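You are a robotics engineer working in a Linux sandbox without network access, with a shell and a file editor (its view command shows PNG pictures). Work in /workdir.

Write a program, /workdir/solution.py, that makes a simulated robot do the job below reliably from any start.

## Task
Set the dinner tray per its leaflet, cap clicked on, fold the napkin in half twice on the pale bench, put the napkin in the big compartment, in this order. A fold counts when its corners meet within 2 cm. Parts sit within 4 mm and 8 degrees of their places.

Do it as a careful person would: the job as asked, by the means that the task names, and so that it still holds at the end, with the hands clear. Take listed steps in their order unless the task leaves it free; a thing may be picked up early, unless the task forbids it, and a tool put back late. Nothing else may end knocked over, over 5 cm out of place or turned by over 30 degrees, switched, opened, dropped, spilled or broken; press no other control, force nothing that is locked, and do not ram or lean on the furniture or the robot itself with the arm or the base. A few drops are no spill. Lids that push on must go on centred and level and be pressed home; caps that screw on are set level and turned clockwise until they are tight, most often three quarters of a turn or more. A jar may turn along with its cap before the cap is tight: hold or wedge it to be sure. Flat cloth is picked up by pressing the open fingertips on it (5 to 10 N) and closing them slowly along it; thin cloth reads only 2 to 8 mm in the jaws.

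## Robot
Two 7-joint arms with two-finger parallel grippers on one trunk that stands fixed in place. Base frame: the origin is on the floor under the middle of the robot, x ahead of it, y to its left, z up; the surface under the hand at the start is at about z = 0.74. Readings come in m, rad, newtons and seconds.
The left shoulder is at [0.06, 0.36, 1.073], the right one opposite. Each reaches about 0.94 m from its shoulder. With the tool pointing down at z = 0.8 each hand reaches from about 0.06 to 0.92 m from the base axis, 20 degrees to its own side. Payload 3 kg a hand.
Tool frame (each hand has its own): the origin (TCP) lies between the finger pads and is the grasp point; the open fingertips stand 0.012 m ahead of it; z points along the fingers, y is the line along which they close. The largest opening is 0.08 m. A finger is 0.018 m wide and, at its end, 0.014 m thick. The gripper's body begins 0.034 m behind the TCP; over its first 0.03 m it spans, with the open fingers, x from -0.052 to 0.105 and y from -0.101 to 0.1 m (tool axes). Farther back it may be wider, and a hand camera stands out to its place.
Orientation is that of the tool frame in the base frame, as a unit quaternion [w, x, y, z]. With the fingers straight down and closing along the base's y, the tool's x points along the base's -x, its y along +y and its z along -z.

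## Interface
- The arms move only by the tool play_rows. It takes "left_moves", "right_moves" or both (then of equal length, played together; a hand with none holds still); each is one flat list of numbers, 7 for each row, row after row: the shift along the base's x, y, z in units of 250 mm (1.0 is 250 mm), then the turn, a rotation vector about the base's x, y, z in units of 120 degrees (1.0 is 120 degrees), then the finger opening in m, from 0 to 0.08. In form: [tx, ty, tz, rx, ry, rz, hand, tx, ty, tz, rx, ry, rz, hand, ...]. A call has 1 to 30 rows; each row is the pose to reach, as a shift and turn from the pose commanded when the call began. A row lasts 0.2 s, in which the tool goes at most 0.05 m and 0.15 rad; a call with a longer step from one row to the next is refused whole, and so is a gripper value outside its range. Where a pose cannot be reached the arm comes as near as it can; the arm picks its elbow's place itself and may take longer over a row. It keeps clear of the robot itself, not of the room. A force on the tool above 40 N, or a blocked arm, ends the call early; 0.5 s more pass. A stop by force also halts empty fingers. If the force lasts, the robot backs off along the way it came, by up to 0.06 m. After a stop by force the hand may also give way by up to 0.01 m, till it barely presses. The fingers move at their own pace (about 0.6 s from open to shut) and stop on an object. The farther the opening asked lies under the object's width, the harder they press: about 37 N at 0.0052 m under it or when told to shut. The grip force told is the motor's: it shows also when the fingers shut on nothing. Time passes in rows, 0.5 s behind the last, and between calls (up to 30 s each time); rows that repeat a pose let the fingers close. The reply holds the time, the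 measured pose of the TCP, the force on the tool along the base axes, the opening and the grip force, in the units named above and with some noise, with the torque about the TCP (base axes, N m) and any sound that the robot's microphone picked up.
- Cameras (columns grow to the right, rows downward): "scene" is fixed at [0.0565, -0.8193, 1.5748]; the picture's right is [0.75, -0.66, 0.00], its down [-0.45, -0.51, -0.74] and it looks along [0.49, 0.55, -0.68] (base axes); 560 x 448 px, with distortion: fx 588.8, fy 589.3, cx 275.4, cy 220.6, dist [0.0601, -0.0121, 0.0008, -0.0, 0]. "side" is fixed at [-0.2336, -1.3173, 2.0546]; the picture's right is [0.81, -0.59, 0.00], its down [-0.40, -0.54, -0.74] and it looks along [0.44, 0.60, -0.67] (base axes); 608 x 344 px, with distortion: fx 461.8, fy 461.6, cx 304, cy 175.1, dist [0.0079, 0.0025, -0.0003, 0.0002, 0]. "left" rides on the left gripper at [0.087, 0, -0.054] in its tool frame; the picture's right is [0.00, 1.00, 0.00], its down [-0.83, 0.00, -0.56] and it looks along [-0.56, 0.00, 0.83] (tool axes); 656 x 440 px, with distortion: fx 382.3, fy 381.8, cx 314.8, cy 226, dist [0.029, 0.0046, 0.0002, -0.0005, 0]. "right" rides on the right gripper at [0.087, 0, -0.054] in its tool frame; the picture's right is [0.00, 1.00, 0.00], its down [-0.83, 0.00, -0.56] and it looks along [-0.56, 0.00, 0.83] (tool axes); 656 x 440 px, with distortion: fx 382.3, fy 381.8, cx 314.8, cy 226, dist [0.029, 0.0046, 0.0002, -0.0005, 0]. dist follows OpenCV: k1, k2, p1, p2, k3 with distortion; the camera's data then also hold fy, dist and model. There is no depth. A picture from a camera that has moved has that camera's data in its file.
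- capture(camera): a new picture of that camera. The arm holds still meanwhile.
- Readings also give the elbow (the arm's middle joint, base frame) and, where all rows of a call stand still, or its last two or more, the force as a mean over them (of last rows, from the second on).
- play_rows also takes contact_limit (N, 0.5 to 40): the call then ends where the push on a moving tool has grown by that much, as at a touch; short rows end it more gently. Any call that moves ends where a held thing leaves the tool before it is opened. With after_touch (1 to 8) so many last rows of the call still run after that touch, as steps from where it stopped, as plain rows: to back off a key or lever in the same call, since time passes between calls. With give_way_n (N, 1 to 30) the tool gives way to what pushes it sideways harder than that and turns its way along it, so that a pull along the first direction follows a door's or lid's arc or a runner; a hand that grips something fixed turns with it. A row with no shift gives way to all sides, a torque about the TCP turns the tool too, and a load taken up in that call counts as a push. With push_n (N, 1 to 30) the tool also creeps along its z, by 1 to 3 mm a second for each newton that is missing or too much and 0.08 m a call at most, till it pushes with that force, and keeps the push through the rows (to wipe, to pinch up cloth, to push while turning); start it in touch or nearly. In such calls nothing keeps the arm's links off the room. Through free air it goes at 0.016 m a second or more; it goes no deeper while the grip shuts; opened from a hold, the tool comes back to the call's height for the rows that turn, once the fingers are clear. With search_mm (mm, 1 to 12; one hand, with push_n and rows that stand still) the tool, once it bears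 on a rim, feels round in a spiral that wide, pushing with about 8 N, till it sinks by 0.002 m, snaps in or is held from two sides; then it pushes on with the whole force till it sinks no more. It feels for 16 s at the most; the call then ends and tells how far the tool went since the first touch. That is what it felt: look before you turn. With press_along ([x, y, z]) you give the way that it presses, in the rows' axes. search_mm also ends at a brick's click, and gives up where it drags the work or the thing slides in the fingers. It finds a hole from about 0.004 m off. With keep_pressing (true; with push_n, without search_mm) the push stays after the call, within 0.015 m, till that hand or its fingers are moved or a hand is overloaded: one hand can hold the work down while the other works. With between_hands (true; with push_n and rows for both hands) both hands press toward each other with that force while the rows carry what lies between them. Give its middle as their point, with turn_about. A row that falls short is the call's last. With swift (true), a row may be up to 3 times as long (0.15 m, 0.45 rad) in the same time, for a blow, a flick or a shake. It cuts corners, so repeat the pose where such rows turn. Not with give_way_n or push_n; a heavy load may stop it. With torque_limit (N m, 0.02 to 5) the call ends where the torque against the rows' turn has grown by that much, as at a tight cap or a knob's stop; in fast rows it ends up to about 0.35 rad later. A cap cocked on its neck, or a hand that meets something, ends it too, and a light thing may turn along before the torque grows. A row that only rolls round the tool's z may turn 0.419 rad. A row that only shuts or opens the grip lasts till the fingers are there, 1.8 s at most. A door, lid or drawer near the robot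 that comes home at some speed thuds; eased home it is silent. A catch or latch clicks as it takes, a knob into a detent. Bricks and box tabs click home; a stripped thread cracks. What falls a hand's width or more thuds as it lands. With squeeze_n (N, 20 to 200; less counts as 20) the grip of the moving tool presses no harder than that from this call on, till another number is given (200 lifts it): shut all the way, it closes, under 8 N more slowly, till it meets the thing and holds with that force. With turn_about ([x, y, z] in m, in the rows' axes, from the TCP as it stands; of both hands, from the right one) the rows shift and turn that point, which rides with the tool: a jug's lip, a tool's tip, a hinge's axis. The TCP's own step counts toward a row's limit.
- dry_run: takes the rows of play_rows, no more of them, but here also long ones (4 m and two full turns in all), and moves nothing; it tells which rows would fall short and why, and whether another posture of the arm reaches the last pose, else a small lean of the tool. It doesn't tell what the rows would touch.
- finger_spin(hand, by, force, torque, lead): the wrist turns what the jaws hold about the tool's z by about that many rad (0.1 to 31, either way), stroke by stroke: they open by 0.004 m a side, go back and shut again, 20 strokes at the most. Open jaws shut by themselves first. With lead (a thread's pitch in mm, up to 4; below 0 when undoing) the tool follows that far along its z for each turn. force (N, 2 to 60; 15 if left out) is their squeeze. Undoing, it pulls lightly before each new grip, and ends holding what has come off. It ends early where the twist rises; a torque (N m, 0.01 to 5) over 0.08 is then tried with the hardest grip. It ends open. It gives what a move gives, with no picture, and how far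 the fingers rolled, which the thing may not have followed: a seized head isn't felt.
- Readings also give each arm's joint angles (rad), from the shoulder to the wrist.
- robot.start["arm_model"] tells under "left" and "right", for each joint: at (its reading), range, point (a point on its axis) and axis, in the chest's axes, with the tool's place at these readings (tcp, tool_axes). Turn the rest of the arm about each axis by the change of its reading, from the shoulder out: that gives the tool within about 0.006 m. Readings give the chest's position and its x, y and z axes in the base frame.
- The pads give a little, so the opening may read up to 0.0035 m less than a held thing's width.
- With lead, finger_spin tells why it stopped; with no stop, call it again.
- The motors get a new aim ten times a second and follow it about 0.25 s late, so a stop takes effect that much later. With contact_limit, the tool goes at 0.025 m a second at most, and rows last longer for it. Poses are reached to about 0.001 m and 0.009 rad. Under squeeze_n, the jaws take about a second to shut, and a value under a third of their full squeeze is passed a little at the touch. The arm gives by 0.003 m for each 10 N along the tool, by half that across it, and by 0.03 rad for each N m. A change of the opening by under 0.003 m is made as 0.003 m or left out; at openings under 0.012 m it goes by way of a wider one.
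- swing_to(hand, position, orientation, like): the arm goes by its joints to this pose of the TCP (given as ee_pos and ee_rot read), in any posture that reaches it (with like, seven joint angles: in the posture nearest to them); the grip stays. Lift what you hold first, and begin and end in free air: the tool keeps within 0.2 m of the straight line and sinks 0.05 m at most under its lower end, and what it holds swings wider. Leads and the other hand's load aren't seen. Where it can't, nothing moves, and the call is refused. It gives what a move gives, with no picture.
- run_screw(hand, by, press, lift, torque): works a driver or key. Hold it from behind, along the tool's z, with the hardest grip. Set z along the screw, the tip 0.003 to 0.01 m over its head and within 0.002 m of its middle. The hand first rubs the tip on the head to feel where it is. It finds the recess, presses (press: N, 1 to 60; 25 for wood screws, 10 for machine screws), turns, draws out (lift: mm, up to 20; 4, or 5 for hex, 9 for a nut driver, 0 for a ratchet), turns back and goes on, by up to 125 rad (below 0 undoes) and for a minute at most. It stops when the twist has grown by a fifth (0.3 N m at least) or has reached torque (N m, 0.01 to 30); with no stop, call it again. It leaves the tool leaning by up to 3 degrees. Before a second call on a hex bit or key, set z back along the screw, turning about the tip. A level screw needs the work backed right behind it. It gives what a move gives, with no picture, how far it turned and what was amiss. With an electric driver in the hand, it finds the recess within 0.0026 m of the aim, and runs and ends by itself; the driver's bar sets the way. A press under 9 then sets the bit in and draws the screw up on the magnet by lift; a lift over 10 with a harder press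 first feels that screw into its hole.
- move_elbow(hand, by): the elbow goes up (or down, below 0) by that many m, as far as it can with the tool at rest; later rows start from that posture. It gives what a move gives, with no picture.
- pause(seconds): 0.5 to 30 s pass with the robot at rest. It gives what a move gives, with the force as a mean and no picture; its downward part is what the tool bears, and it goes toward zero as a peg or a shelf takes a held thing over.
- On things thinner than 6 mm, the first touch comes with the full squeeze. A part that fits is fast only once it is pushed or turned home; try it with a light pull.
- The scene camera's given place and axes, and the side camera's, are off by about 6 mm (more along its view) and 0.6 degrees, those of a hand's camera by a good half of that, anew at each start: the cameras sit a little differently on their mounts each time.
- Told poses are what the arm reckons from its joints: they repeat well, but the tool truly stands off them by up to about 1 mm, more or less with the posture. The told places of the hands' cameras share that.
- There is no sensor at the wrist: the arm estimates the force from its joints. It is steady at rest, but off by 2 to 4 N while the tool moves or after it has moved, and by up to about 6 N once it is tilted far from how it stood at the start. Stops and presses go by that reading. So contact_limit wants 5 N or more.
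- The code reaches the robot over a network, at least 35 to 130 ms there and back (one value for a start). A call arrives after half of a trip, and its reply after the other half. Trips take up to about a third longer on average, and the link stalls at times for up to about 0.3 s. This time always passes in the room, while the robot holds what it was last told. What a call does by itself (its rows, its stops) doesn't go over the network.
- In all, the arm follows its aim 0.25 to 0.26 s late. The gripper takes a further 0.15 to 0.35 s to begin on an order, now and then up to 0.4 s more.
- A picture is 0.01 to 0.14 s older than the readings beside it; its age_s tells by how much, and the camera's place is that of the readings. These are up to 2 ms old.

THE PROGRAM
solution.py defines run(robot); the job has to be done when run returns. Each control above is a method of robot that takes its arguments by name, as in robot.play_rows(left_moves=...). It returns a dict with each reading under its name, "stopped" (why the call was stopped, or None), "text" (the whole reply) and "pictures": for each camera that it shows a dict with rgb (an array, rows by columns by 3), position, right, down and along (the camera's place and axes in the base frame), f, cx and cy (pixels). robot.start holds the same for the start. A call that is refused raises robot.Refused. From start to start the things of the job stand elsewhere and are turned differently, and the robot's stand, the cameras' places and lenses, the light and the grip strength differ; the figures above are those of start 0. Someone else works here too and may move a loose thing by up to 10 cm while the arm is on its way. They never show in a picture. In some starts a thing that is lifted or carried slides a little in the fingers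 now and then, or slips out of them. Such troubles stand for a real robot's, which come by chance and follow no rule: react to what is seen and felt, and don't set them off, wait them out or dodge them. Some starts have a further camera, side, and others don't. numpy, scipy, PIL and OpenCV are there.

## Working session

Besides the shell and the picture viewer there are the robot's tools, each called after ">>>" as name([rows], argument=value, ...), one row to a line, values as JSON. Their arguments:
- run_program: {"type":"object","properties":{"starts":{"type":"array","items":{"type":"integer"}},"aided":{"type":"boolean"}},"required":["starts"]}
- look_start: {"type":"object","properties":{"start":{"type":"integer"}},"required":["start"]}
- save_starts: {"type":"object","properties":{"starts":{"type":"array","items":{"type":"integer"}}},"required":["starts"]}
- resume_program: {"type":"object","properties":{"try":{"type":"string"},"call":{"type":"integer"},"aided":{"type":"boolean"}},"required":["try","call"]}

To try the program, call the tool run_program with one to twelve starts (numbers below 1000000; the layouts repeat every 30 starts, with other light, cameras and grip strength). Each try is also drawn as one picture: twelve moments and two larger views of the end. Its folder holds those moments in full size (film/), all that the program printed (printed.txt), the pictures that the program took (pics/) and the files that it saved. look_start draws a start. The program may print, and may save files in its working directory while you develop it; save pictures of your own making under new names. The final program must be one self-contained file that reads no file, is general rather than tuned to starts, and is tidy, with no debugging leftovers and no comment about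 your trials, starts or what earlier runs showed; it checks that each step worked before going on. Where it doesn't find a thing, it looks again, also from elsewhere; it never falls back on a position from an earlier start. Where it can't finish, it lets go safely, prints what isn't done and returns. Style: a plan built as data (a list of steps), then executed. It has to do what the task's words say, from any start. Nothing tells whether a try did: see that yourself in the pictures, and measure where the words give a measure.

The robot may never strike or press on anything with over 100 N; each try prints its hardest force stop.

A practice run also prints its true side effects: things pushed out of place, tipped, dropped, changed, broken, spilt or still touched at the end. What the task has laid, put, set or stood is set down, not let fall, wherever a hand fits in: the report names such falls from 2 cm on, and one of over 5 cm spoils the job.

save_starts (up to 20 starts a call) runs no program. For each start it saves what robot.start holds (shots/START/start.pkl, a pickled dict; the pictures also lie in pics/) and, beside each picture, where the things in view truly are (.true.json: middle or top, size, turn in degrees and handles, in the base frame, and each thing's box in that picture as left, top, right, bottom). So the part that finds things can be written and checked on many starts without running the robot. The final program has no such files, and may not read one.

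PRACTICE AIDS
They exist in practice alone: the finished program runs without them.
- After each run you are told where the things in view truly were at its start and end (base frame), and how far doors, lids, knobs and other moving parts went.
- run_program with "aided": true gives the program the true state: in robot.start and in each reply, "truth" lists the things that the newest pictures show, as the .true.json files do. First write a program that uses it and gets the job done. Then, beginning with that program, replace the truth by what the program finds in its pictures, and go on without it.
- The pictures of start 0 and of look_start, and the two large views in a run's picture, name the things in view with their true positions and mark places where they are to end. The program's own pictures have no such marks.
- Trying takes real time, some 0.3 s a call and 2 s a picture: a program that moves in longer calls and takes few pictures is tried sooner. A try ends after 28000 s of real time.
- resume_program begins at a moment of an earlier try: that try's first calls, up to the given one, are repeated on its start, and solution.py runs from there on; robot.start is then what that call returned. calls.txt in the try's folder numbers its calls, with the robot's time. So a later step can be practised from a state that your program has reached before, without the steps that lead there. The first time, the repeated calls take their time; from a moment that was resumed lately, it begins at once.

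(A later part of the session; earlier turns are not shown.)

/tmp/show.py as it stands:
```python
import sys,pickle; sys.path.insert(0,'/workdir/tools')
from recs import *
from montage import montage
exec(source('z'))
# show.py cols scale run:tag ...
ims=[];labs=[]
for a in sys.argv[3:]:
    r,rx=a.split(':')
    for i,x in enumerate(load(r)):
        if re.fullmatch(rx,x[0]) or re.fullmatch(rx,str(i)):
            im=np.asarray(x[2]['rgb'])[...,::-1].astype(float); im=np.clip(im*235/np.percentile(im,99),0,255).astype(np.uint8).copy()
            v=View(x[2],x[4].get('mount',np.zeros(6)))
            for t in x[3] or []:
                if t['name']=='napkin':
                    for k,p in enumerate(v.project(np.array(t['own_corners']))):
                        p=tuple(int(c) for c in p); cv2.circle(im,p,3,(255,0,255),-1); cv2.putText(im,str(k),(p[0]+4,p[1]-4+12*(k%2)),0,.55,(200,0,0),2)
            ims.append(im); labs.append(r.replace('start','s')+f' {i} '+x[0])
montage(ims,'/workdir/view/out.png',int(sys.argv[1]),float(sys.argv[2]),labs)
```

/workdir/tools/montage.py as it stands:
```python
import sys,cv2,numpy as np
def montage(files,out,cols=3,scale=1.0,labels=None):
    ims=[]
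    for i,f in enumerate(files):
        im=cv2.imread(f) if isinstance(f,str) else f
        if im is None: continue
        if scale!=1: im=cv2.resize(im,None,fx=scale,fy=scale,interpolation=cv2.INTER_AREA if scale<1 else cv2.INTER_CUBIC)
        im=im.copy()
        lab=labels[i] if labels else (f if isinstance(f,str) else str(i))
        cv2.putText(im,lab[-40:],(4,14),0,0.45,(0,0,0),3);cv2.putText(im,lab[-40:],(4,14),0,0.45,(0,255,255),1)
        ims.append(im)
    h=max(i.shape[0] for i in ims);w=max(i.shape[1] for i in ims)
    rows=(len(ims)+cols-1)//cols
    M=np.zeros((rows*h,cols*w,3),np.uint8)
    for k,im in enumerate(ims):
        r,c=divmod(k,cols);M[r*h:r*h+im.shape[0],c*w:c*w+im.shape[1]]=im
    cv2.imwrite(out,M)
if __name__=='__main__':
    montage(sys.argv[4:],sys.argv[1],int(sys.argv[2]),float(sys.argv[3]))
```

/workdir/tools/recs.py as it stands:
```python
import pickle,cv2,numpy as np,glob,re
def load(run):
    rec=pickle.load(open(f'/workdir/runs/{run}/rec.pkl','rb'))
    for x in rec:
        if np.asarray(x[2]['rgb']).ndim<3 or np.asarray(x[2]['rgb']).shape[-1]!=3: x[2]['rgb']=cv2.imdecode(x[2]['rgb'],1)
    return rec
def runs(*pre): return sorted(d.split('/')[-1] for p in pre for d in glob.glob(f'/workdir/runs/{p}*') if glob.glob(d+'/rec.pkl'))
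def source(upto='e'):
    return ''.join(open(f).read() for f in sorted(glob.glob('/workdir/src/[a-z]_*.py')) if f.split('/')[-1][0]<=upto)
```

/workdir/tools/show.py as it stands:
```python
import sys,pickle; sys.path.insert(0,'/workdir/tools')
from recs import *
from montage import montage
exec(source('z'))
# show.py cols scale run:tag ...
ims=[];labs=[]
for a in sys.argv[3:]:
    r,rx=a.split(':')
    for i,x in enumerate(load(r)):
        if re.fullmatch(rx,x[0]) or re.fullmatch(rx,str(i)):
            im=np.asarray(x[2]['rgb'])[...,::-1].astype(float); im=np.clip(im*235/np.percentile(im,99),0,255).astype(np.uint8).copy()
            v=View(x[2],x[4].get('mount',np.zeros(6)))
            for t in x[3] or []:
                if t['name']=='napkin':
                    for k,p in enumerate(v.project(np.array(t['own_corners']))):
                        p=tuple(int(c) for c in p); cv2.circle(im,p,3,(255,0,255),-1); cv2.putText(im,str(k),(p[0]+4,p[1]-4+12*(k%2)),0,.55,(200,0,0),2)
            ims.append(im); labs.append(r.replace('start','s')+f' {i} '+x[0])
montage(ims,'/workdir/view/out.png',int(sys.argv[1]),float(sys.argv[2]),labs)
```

```bash
cd /workdir; for s in 9 17 19; do echo == $s; grep -A1 "^C overlook" runs/090_start$s/log.txt | grep -v "^--" | sed 's/, /,/g; s/ d01.*//' | paste - - | cut -c11-190; done; python3 tools/show.py 6 0.38 "090_start9:1[4-9]" "090_start17:1[4-9]" "090_start19:1[4-9]" "090_start21:1[4-9]|2[0-9]" "090_start18:left_sees"
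```

```text
== 9
 True 0.882 [[319,-57],[331,-350],[630,-378],[600,-77]] [294,301,302,282]	N [[319,-57,741],[343,-344,763],[629,-377,741],[591,-72,741]] open 0.94
 True 0.935 [[301,-67],[335,-377],[626,-383],[620,-63]] [311,290,319,318]	N [[301,-67,741],[338,-360,759],[623,-384,741],[617,-64,741]] open 0.98
 True 0.907 [[298,-79],[305,-386],[594,-401],[602,-85]] [308,289,316,304]	N [[283,-78,736],[309,-370,758],[594,-400,741],[599,-85,741]] open 0.99
 False 0.924 [[300,-91],[346,-398],[638,-382],[617,-77]] [311,292,306,317]	N [[299,-91,741],[349,-383,758],[635,-396,741],[614,-76,741]] open 0.99
 True 0.927 [[301,-91],[347,-399],[636,-396],[617,-76]] [311,289,321,316]	N [[299,-91,741],[349,-383,758],[635,-396,741],[614,-76,741]] open 0.99
 True 0.931 [[300,-90],[347,-398],[635,-396],[617,-76]] [311,288,321,317]	N [[299,-91,741],[349,-382,758],[635,-396,741],[614,-76,741]] open 0.99
== 17
 True 0.848 [[325,-60],[326,-347],[595,-391],[632,-73]] [286,273,320,308]	N [[323,-63,741],[330,-353,749],[593,-391,741],[630,-73,741]] open 0.9
 True 0.903 [[298,-99],[325,-390],[611,-401],[600,-81]] [293,287,319,302]	N [[284,-102,735],[320,-386,744],[614,-399,741],[598,-81,741]] open 0.95
 True 0.926 [[299,-83],[321,-381],[617,-398],[619,-76]] [299,297,322,319]	N [[298,-83,741],[318,-377,745],[616,-396,741],[617,-76,741]] open 0.99
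 True 0.891 [[298,-108],[327,-403],[615,-399],[593,-83]] [296,288,316,296]	N [[280,-112,729],[321,-398,743],[618,-401,741],[591,-83,741]] open 0.95
 False 0.914 [[313,-87],[347,-379],[641,-386],[624,-77]] [293,294,310,311]	N [[311,-88,741],[342,-375,741],[638,-396,741],[628,-76,741]] open 0.98
 True 0.920 [[313,-87],[345,-376],[639,-398],[631,-76]] [291,295,322,318]	N [[311,-88,741],[342,-375,741],[638,-396,741],[628,-76,741]] open 0.98
== 19
 True 0.781 [[309,-99],[355,-385],[581,-401],[622,-87]] [290,226,316,313]	N [[312,-101,746],[366,-388,750],[582,-400,741],[622,-87,741]] open 0.82
 True 0.847 [[297,-99],[308,-410],[583,-403],[600,-92]] [311,275,311,303]	N [[286,-101,744],[310,-411,741],[584,-401,741],[600,-92,741]] open 0.9
 False 0.875 [[304,-81],[307,-393],[583,-404],[613,-85]] [312,276,321,309]	N [[305,-82,742],[308,-392,741],[585,-403,741],[623,-87,741]] open 0.93
 False 0.876 [[303,-81],[308,-392],[583,-404],[621,-81]] [311,276,325,318]	N [[305,-82,742],[308,-392,741],[585,-403,741],[623,-87,741]] open 0.93
 True 0.877 [[304,-82],[308,-392],[583,-403],[624,-87]] [311,276,319,319]	N [[305,-82,742],[308,-392,741],[585,-403,741],[623,-87,741]] open 0.93
 True 0.888 [[299,-85],[298,-398],[586,-408],[619,-79]] [313,288,330,321]	N [[301,-85,743],[297,-398,741],[587,-406,741],[616,-89,741]] open 0.94
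 False 0.912 [[303,-104],[324,-415],[619,-404],[618,-73]] [312,295,331,317]	N [[305,-106,743],[324,-414,741],[628,-403,741],[619,-83,741]] open 0.97
 True 0.913 [[303,-104],[325,-415],[627,-404],[621,-82]] [312,302,321,319]	N [[305,-106,743],[324,-414,741],[628,-403,741],[619,-83,741]] open 0.97
```

View /workdir/view/out.png

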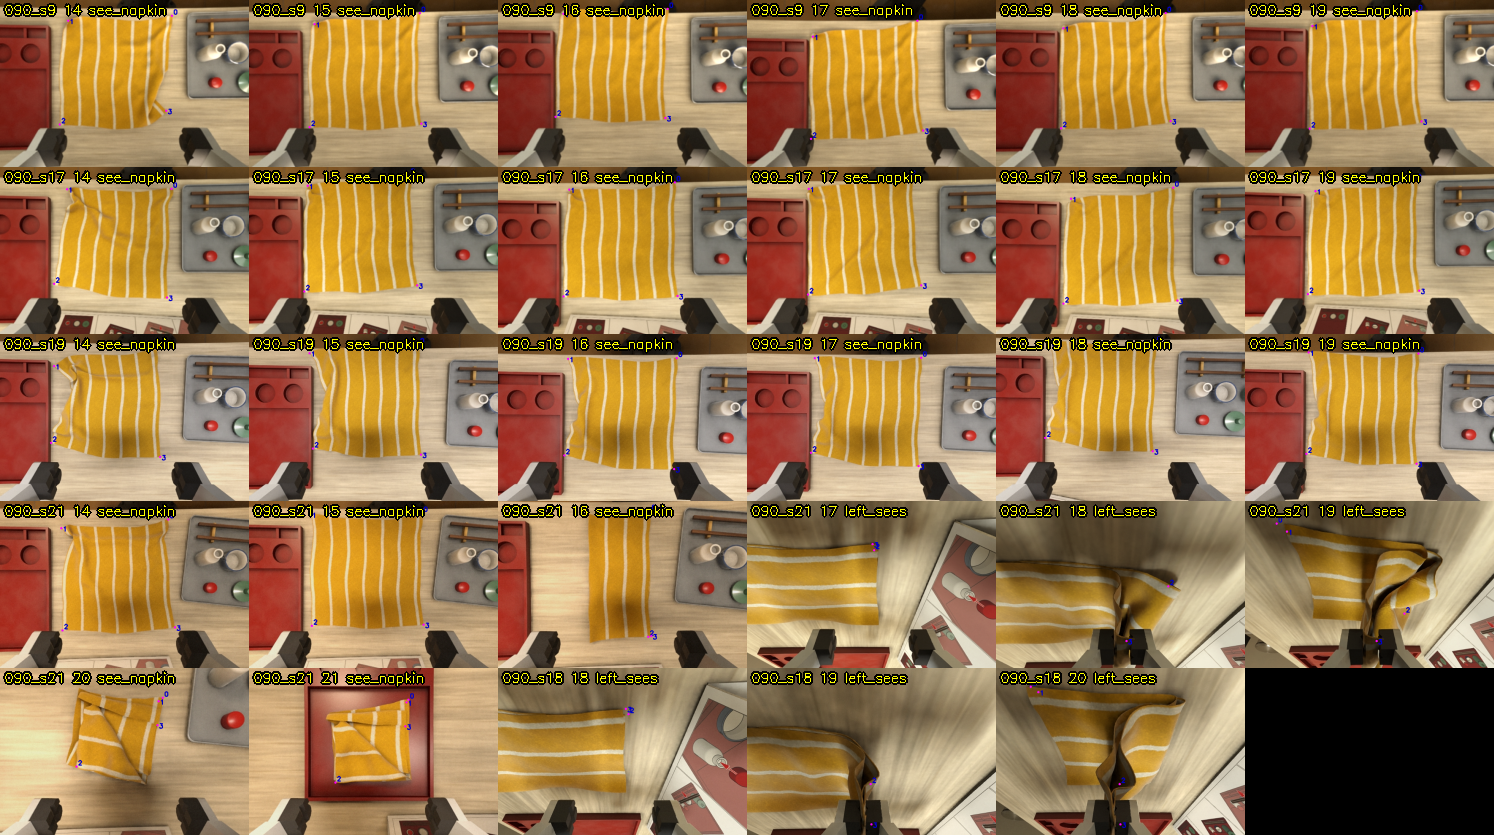

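```bash
cd /workdir && ls && ls src dev tools && wc -l src/*.py
```

```text
dev
pics
runs
shots
solution.py
src
start0
tools
variant
view
dev:
__pycache__
base.py
ce.py
cf.py
cl.py
close.pkl
cw.py
dbg.py
harness.py
kin.py
mounts.pkl
pipe.py
sticks.pkl
t1.py
t2.py
t3.py
x.py

src:
a_base.py
b_arms.py
c_view.py
d_things.py
e_parts.py
f_job.py
g_tray.py
h_cloth.py
i_fold.py
z_plan.py

tools:
build.sh
cl.sh
crop.py
gaps.py
log.sh
montage.py
nap.sh
pics.sh
rec.py
recs.py
show.py
sum.py
sum.sh
vec.py
zoom.py
   90 src/a_base.py
  135 src/b_arms.py
  197 src/c_view.py
   89 src/d_things.py
  162 src/e_parts.py
  141 src/f_job.py
  361 src/g_tray.py
   68 src/h_cloth.py
  293 src/i_fold.py
   42 src/z_plan.py
 1578 total
```

```bash
cd /workdir && cat src/h_cloth.py src/i_fold.py src/z_plan.py
```

```text
# ---------------------------------------------------------------- seeing the napkin

NAPKIN = 0.32               # the length of its side
CLOTH = BENCH + 0.004       # the height at which its edges lie
DIAGONALS = np.array([[-1, 1], [-1, -1], [1, -1], [1, 1]]) / math.sqrt(2)
NEAR_LEFT, NEAR_RIGHT, FAR_RIGHT, FAR_LEFT = range(4)


def disc(size):
    return cv2.getStructuringElement(cv2.MORPH_ELLIPSE, (size, size))


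class Cloth:
    """The napkin in one picture: the points that it covers, a mm apart, and its four outermost corners."""

    def __init__(self, view, within, z=CLOTH):
        grid = grid_round(view.on_plane(view.centre, BENCH)[0], 0.33, 0.001)
        yellow = view.from_above(-view.blue * (view.red > 0.05) * (view.red < 0.6), grid, z)
        body = cv2.morphologyEx(np.uint8((yellow > 0.7) & within(grid)), cv2.MORPH_OPEN, disc(3))
        line = cv2.morphologyEx(view.from_above(-view.blue, grid, z), cv2.MORPH_TOPHAT, disc(7)) > 0.07
        hem = line & (yellow > 0.3) & within(grid) & (cv2.dilate(body, disc(25)) > 0)     # beyond a white stripe
        mask = ndimage.binary_fill_holes(cv2.morphologyEx(body | hem, cv2.MORPH_CLOSE, disc(17)))
        found = patches(cv2.morphologyEx(np.uint8(mask), cv2.MORPH_OPEN, disc(5)), 2500)
        if not found:
            raise Failed("the napkin is not in the picture")
        self.view, self.points = view, grid[found[0]]
        self.whole = view.shows(view.project(at(self.points, z)), 5).all()
        self.area = len(self.points) * 0.001 ** 2
        self.yaw = wrap(cv2.minAreaRect(self.points.astype(np.float32))[2], 90)
        self.corners = np.array([self.outermost(placed(way, (0, 0, self.yaw))) for way in DIAGONALS])
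        self.middle = self.corners.mean(0)
        self.sides = norm(np.roll(self.corners, -1, 0) - self.corners)      # from each corner to the next

    def outermost(self, way):
        reach = self.points @ way
        tip = self.points[reach > reach.max() - 0.002].mean(0)
        return tip + 0.004 * np.asarray(way)

    def centred(self, spot, leftward):
        """A spot near the open napkin's middle line, put right on it by the stripe that runs beside that line."""
        steps = np.arange(-0.026, 0.016, 0.0005)
        grid = spot + steps[:, None, None] * leftward + np.linspace(-0.005, 0.005, 6)[:, None] * left_of(leftward)
        blue = self.view.from_above(self.view.blue, grid, BENCH + 0.002).mean(1)
        white = np.maximum(blue - np.median(blue) - 0.15, 0)
        return spot + (np.average(steps, weights=white) + 0.0045) * leftward if white.max() > 0.15 else spot


def on_bench(job):
    return lambda points: points[..., 0] > job.edge + 0.002


def see_napkin(job, hand, height, z=CLOTH):
    """Looks straight down on the napkin where it was last seen or laid; if it isn't there, all over the bench."""
    spots = [] if job.napkin is None else [job.napkin]
    for spot in spots + [placed(offset, job.prep) for offset in ((0.18, 0.12), (0.05, -0.3), (0.2, -0.1), (0.0, 0.1))]:
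        for _ in range(2):
            waypoint = looking_at(spot + (0.08 * height, 0), height, *((-45, 25) if hand == "left" else (0, 34)))
            try:
                cloth = Cloth(job.look(hand, waypoint), on_bench(job), z)
            except Failed:
                break
            job.napkin = spot = cloth.middle
            if cloth.whole:
                return cloth
            height = max(height, 0.43)
    raise Failed("the napkin is nowhere to be seen")


# ---------------------------------------------------------------- handling the napkin

SPREAD, SMOOTH, FOLDED_ONCE, FOLDED_TWICE, STOWED = "spread", "smooth", "folded once", "folded twice", "stowed"
INSET = {"left": 0.019, "right": 0.023}     # how far from both its edges a corner is pinched
HOLD_SPAN = 0.258           # between the hands that hold two such corners
ASIDE = {"left": (np.array([0.45, 0.30, 1.05]), down(0), WIDE), "right": (np.array([0.52, -0.52, 1.08]), down(0), WIDE)}


def abreast(middle, span, yaws, angle=90.0, pitches=(0, 0), opening=None):
    """Waypoints for both hands' fingertips, the left one at this bearing from the right one; the yaws hold for 90."""
    half = at(heading(angle), 0) * span / 2
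    return {hand: tips_at(np.add(middle, sign * half), down(angle - 90 + yaw, pitch), opening)
            for hand, sign, yaw, pitch in zip(HANDS, (1, -1), yaws, pitches)}


def line_of_hands(arms):
    """The middle between both hands' fingertips, their span, and the left one's bearing from the right one."""
    left, right = (arms.tips(hand)[:2] for hand in HANDS)
    return (left + right) / 2, norm(left - right), bearing(left - right) % 360


def leaflet_foot(job, *ys):
    return min(job.leaflet[0] - (y - job.leaflet[1]) * math.tan(math.radians(job.leaflet[2])) for y in ys)


def free_bench(job):
    """The least and the greatest y between the two trays."""
    return placed(rectangle(*TRAY_SIZE), job.tray)[:, 1].max(), placed(rectangle(*PREP_SIZE), job.prep)[:, 1].min()


def step_aside(arms, worker):
    """Takes the other hand out of the way of the one that is to work."""
    other = "left" if worker == "right" else "right"
    if norm(arms.pos(other) - ASIDE[other][0]) > 0.1:
        arms.travel(**{other: ASIDE[other]})


def has_cloth(arms, hand):
    return 0.0012 < arms.opening(hand) < 0.013


def keep_hold(arms, *hands):
    if not all(has_cloth(arms, hand) for hand in hands):
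        raise Failed("the napkin has slipped")


def pinch(arms, grips, opening, push=12, step=0.004, tilts=(0, 0)):
    """Presses the open fingers on the cloth and shuts them. grips: {hand: (spot, rotation, outward)}.

    Given an outward way, the inner finger stays and the outer one, tilted down on the bench, scoops up the edge."""
    def poses(hands, gap, z):
        tilt, waypoints = np.interp(gap, (0.012, opening), tilts[::-1]), {}
        for hand in hands:
            spot, rotation, outward = grips[hand]
            tipping = Rotation.from_rotvec(at(left_of(outward), 0) * tilt, degrees=True)
            waypoints[hand] = tips_at(at(spot - np.multiply(outward, opening - max(gap, 0.003)) / 2, z),
                                      tipping * rotation, gap)
        return waypoints

    empty, low = list(grips), BENCH + 0.0062
    for _ in range(2):
        arms.go(poses(empty, opening, BENCH + 0.05), poses(empty, opening, BENCH + 0.025), squeeze_n=200)
        arms.go(poses(empty, opening, low), speed=0.06)
        gaps = np.r_[[opening] * 6, np.arange(opening - step, 0.0119, -step), 0.006, 0, 0, 0]
        rows = [poses(empty, gap, low) for gap in gaps]
        arms.follow({hand: [row[hand] for row in rows] for hand in empty}, push_n=push, press_along=[0, 0, -1])
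        arms.follow({hand: [(None, None, 0.0), (arms.pos(hand) + 0.008 * UP,)] for hand in empty}, speed=0.06)
        empty = [hand for hand in empty if not has_cloth(arms, hand)]
        if not empty:
            return
    raise Failed("the fingers did not get hold of the napkin")


def stroke(arms, hand, start, end, yaw=0):
    """Presses the shut fingertips on the cloth and draws it along."""
    arms.travel(**{hand: tips_at(at(start, BENCH + 0.015), down(yaw), 0.0)})
    arms.move(hand, *[tips_at(at(spot, BENCH - 0.0005), down(yaw)) for spot in (start, start, end, end)], speed=0.04)
    arms.rise(hand, 0.06)


def take_corner(job, hand, corner, inward):
    """Has a close look at a corner and pinches across it, with both fingers on the cloth and off the trays."""
    def grip(turn=0):
        spot = corner + INSET[hand] * math.sqrt(2) * heading(inward)
        return spot, down(inward + turn, np.clip((0.785 - norm(spot - SHOULDER[hand])) / 0.0037, -7, 0))

    view = job.look(hand, tips_at(at(grip()[0], BENCH + 0.09), grip()[1], WIDE))
    corner = Cloth(view, lambda points: norm(points - corner) < 0.11).outermost(-heading(inward))
    tips = hand_underside(0.04)
    tips = tips[tips[:, 2] < 0]
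    turn = min((0, -10, 10, -20, 20, -30, 30),
               key=lambda turn: job.floor(placed(tips, (*grip()[0], inward + turn)), 0.002).max())
    pinch(job.arms, {hand: (*grip(turn), np.zeros(2))}, 0.04)


def take_edge(job):
    """Draws out the corner that sticks out of the heap, till the next one shows, and takes both."""
    arms, heap = job.arms, see_napkin(job, "left", 0.32)
    corner = heap.outermost(DIAGONALS[NEAR_RIGHT])
    goal = np.array([corner[0] + 0.028, heap.points[:, 1].max() - 0.28])
    if norm(corner - SHOULDER["right"]) > 0.778:
        stroke(arms, "left", corner + (0.018, 0.014), goal + (-0.012, 0.02))
        corner = goal + (-0.03, 0.006)
    step_aside(arms, "right")
    take_corner(job, "right", corner, 50)
    arms.go({"right": (at(arms.pos("right"), BENCH + 0.047),)}, {"right": tips_at(at(goal, BENCH + 0.03), down(0))},
            speed=0.12)
    keep_hold(arms, "right")
    drawn = Cloth(job.look("left", looking_at(heap.corners[NEAR_LEFT], 0.30, -45, 25)), on_bench(job))
    corner = drawn.outermost(DIAGONALS[NEAR_LEFT])
    take_corner(job, "left", corner, bearing(goal - INSET["right"] - corner) + 45)


def spare_depth(job):
    """How much farther from the bench's edge than needs be the leaflet lets the napkin lie."""
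    return np.clip(leaflet_foot(job, *free_bench(job)) - job.edge - 0.40, 0, 0.015)


def spread(job, _):
    """Lifts the napkin by two corners and lays it out toward the robot, between the trays."""
    arms = job.arms
    take_edge(job)
    middle, span, angle = line_of_hands(arms)
    x, y = job.edge + spare_depth(job), free_bench(job)[0] + 0.193
    far = min(0.34, leaflet_foot(job, y - 0.16, y + 0.16) - 0.025 - x)

    def held(ahead, z, opening=None):
        return abreast((x + ahead, y, z), HOLD_SPAN, (-45, 68), opening=opening)

    arms.go({hand: (at(arms.pos(hand), BENCH + 0.065),) for hand in HANDS},
            abreast(at(middle, 0.91), HOLD_SPAN, (-45, 10), angle),
            abreast(at(middle - (0.04, 0.06), 1.07), HOLD_SPAN, (-45, 30), (angle + 90) / 2),
            abreast((x + 0.2, y + 0.16, 1.07), HOLD_SPAN, (-45, 50)), held(0.2, 1.07), held(far, 1.06), speed=0.15)
    keep_hold(arms, *HANDS)
    job.napkin = np.array([x + 0.17, y])
    arms.go(held(far, 1.02), held(0.205, 0.90), held(0.135, 0.825), held(0.085, 0.80), held(0.073, 0.765),
            held(0.06, 0.747), speed=0.1)
    arms.go(*[held(0.06 - gap / 5, 0.747, gap) for gap in (0.014, 0.022, 0.03, 0.04, 0.04)],
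            held(0.054, 0.775), held(0.064, 0.81), held(0.115, 0.88), speed=0.1)


def overlook(job, height, z=CLOTH):
    """Has the right camera look at the napkin, with the left hand out of the way."""
    step_aside(job.arms, "right")
    job.cloth = see_napkin(job, "right", height, z)
    return job.cloth


def check_spread(job, result):
    cloth = overlook(job, 0.42)
    if cloth.area > 0.78 * NAPKIN ** 2:
        job.done.add(result)


def smooth(job, _):
    """Strokes each corner that falls short out to the corner of a full square, which pulls out the pleats."""
    arms, cloth = job.arms, job.cloth
    frame = (*cloth.middle, np.clip(cloth.yaw, -2, 2))
    local = seen_from(cloth.corners, frame)
    near = max(min(local[:, 0].max() - NAPKIN, local[:, 0].min()), job.edge + 0.008 - cloth.middle[0])
    near = min(near, leaflet_foot(job, *free_bench(job)) - 0.02 - NAPKIN - cloth.middle[0])
    middle = (near + NAPKIN / 2, (local[:, 1].max() + local[:, 1].min()) / 2)
    pulls = placed(middle + DIAGONALS * NAPKIN / math.sqrt(2), frame) - cloth.corners
    for corner, hand, yaw in ((NEAR_LEFT, "left", 0), (NEAR_RIGHT, "left", -90), (FAR_LEFT, "left", 0),
                              (FAR_RIGHT, "right", 0)):
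        pull, outward = pulls[corner], DIAGONALS[corner]
        if np.max(pull * np.sign(outward)) > (0.004 if corner in (NEAR_LEFT, NEAR_RIGHT) else 0.009):
            step_aside(arms, hand)
            start = cloth.corners[corner] - 0.017 * placed(outward, (0, 0, cloth.yaw))
            stroke(arms, hand, start, start + np.clip(pull + 0.004 * outward, -0.05, 0.05), yaw)


def check_smooth(job, result):
    cloth = overlook(job, 0.42)
    if cloth.area > 0.9 * NAPKIN ** 2 and min(cloth.sides) > NAPKIN - 0.012:
        job.done.add(result)


def fold_once(job, _):
    """Pinches up the middle line, lifts till both halves hang, and lays them down along it toward the dinner tray."""
    arms, corners, opening = job.arms, job.cloth.corners, 0.045
    near, far = corners[[NEAR_LEFT, NEAR_RIGHT]].mean(0), corners[[FAR_LEFT, FAR_RIGHT]].mean(0)
    ahead = unit(far - near)
    near, far = (job.cloth.centred(spot, left_of(ahead)) for spot in (near + 0.018 * ahead, far - 0.014 * ahead))
    middle, span, angle = (near + far) / 2, norm(far - near), bearing(ahead) + 180
    arms.travel(left=tips_at(at(near + (0.07, 0.25), 0.92), down(0), opening),
                right=tips_at(at(far - (0.02, 0.08), 0.92), down(0), opening))
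    arms.go(abreast(at(middle, 0.82), span, (-90, -90), angle))
    pinch(arms, {hand: (spot, down(angle - 180), np.zeros(2)) for hand, spot in zip(HANDS, (near, far))},
          opening, 14, 0.008)
    x, y, drop = job.edge + 0.172 + spare_depth(job), free_bench(job)[1] - 0.03, (NAPKIN - opening) / 2
    taut = min(span + 0.006, 0.292)
    back = np.clip(x + 0.222 - leaflet_foot(job, y - 0.04, y - 0.18), 0, 0.048)     # room for the second fold

    def held(along, z, back=0.0, gap=None):
        return abreast((x - back, y - along, z), taut, (-90, -90), 180, opening=gap)

    arms.go(abreast(at(middle, 0.80), span, (-90, -90), angle),
            abreast(at(middle + (0, 0.04), 0.915), taut, (-90, -90), angle), held(0, BENCH + drop + 0.03), speed=0.1)
    keep_hold(arms, *HANDS)
    job.napkin = np.array([x - back, y - 0.11])
    arms.go(held(0.005, BENCH + drop + 0.005), held(drop + 0.015, 0.765), held(drop + 0.024, 0.753),
            held(drop + 0.03, 0.75, back), speed=0.08)
    arms.go(held(drop + 0.03, 0.75, back, 0.025), held(drop + 0.052, 0.755, back), held(drop + 0.052, 0.85, back / 2),
            speed=0.08)


def check_fold_once(job, result):
    cloth = overlook(job, 0.38)
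    if cloth.sides[FAR_RIGHT] < 0.175:
        job.done.add(result)


def left_sees(job, way, within):
    """The napkin's outermost point this way, as the left camera shows it from where it is."""
    return Cloth(job.look("left"), lambda points: on_bench(job)(points) & within(points)).outermost(way)


def fold_twice(job, _):
    """Scoops up the strip's far end with both hands and lays it back on the near end."""
    arms, corners, bite = job.arms, job.cloth.corners, 0.042
    outward = unit(corners[[FAR_LEFT, FAR_RIGHT]].mean(0) - corners[[NEAR_LEFT, NEAR_RIGHT]].mean(0))
    across, angle, opening = left_of(outward), bearing(outward) + 90, bite + 0.012
    spots = [corners[corner] + shift * across + (opening / 2 - bite) * outward
             for corner, shift in ((FAR_LEFT, -0.022), (FAR_RIGHT, 0.013))]
    middle, span, yaws, leans = np.mean(spots, 0), norm(spots[0] - spots[1]), (-90, 90), (-14, -14)
    arms.travel(**abreast(at(middle - (0.03, 0), 0.92), 0.3, yaws, angle, (0, -15), opening))
    arms.go(abreast(at(middle, 0.835), span + 0.01, yaws, angle, leans))
    error = left_sees(job, placed(DIAGONALS[FAR_LEFT], (0, 0, angle - 90)), lambda points: True) - corners[FAR_LEFT]
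    pinch(arms, {"left": (spots[0], down(angle - 180), outward), "right": (spots[1], down(angle, -15), outward)},
          opening, tilts=(1.3, 3.0))
    middle, span, angle = line_of_hands(arms)
    beside = corners[FAR_LEFT][1] - middle[1]

    def held(xy, z, gap=None):
        return abreast(at(xy, z), span, yaws, 90, leans, gap)

    top = np.array([min(middle[0] + 0.066, leaflet_foot(job, middle[1] - 0.1, middle[1] + 0.1) - 0.015), middle[1]])
    arms.go(abreast(at(middle - 0.008 * outward, 0.765), span, yaws, angle, (0, -15)),
            held(middle - (0.04, 0), 0.80), speed=0.08)
    left_sees(job, outward, lambda points: True)
    arms.go(held(middle - (0.01, 0), 0.83), held(top, 0.895), held(top - (0.072, 0), 0.875),
            held(top - (0.122, 0), 0.835), speed=0.08)
    keep_hold(arms, *HANDS)
    free = left_sees(job, DIAGONALS[NEAR_LEFT], lambda points: points[..., 0] < top[0] - 0.15) - error
    if norm(free - top - (-0.207, beside)) > 0.04:
        raise Failed("the napkin's free end does not lie straight")
    end, job.napkin = free + (0.01, -beside), free + (0.08, -0.08)

    def over(ahead, z, gap=None):
        return held(end + (ahead, 0), z, gap)

    arms.go(over(0.053, 0.795), over(0.038, 0.775), speed=0.06)
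    arms.go(*[over(0.038, 0.775, 0.05)] * 4)
    arms.go(over(0.058, 0.795), over(0.062, 0.795, 0.0), over(0.062, 0.775), over(0.062, 0.751), over(0.014, 0.751),
            over(0.014, 0.745), over(0.014, 0.745), speed=0.06)
    arms.go(over(0.014, 0.83, 0.05), speed=0.1)


def check_fold_twice(job, result):
    cloth = overlook(job, 0.28)
    if max(cloth.sides) < 0.185:
        job.done.add(result)


def stow(job, _):
    """Scoops up the folded napkin by its closed corner and draws it over the rim into the compartment."""
    arms, corners, bite = job.arms, job.cloth.corners, 0.055
    along, opening = unit(corners[FAR_RIGHT] - corners[NEAR_RIGHT]), bite + 0.012
    outward, yaw = -left_of(along), bearing(along)
    spot = corners[FAR_RIGHT] - 0.033 * along + (opening / 2 - bite - 0.002) * outward
    arms.travel(right=tips_at(at(spot, 0.84), down(yaw), opening))
    pinch(arms, {"right": (spot, down(yaw), outward)}, opening, tilts=(1.0, 2.5))
    tips, job.napkin = arms.tips("right")[:2], placed(COMPARTMENT, job.tray)

    def held(local, z, turn, gap=None):
        return {"right": tips_at(at(placed(local, job.tray), z), down(job.tray[2] + turn), gap)}

    end = np.add(COMPARTMENT, (0.072, -0.09)) + seen_from(tips, (*corners[FAR_RIGHT], yaw))
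    arms.go({"right": tips_at(at(tips, 0.785), down(yaw))}, speed=0.05)
    arms.go(held((0.054, 0.185), 0.785, -20), held((0.049, 0.045), 0.785, -40), held(end + (-0.055, 0.035), 0.785, -30),
            held(end, 0.775, 0), held(end, 0.765, 0), speed=0.08)
    keep_hold(arms, "right")
    arms.go(*[held(end - (0, gap / 2), 0.765, 0, gap) for gap in np.r_[np.arange(0.014, opening, 0.008), opening]],
            held(end - (0, opening / 2), 0.815, 0), speed=0.06)


def check_stowed(job, result):
    cloth = overlook(job, 0.30, CLOTH + 0.007)
    if np.all(np.abs(seen_from(cloth.points, job.tray) - COMPARTMENT) < np.divide(COMPARTMENT_SIZE, 2) + 0.004):
        job.done.add(result)


# ---------------------------------------------------------------- the plan

# A step acts, and its check then notes in job.done whether the result is there; it may also strike earlier ones.
Step = namedtuple("Step", "what result act check tries")
PLAN = [
    Step("look round", SURVEYED, lambda job, _: survey(job), None, 3),
    Step("stand the tea cup in its well", CUP_SEAT, fill_seat, check_seat, 6),
    Step("stand the dipping dish in its well", DISH_SEAT, fill_seat, check_seat, 6),
    Step("put the lid on the cup", LID_SEAT, fill_seat, check_seat, 6),
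    Step("stand the vinegar flask in its well", FLASK_SEAT, fill_seat, check_seat, 6),
    Step("click the cap on the flask", CAP_SEAT, fill_seat, check_seat, 6),
    Step("lay the first chopstick in the slot", INNER_STICK_SEAT, fill_seat, check_seat, 6),
    Step("lay the second chopstick in the slot", OUTER_STICK_SEAT, fill_seat, check_seat, 6),
    Step("spread the napkin on the bench", SPREAD, spread, check_spread, 2),
    Step("smooth the napkin", SMOOTH, smooth, check_smooth, 4),
    Step("fold the napkin in half", FOLDED_ONCE, fold_once, check_fold_once, 1),
    Step("fold it in half again", FOLDED_TWICE, fold_twice, check_fold_twice, 1),
    Step("put the napkin in the big compartment", STOWED, stow, check_stowed, 1),
]


def attempt(job, action, step):
    """Runs a step's act or check; if that fails, the hands let go."""
    try:
        action(job, step.result)
    except (Failed, job.arms.robot.Refused) as trouble:
        print(f"{step.what}: {trouble}")
        let_go(job)


def run(robot):
    job, tried = Job(robot), Counter()
    while open_steps := [step for step in PLAN if step.result not in job.done]:
        step = open_steps[0]
        if tried[step.what] == step.tries:
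            print("Not done:", "; ".join(step.what for step in open_steps))
            return
        tried[step.what] += 1
        attempt(job, step.act, step)
        if step.check:
            attempt(job, step.check, step)
    print("The job is done.")
```

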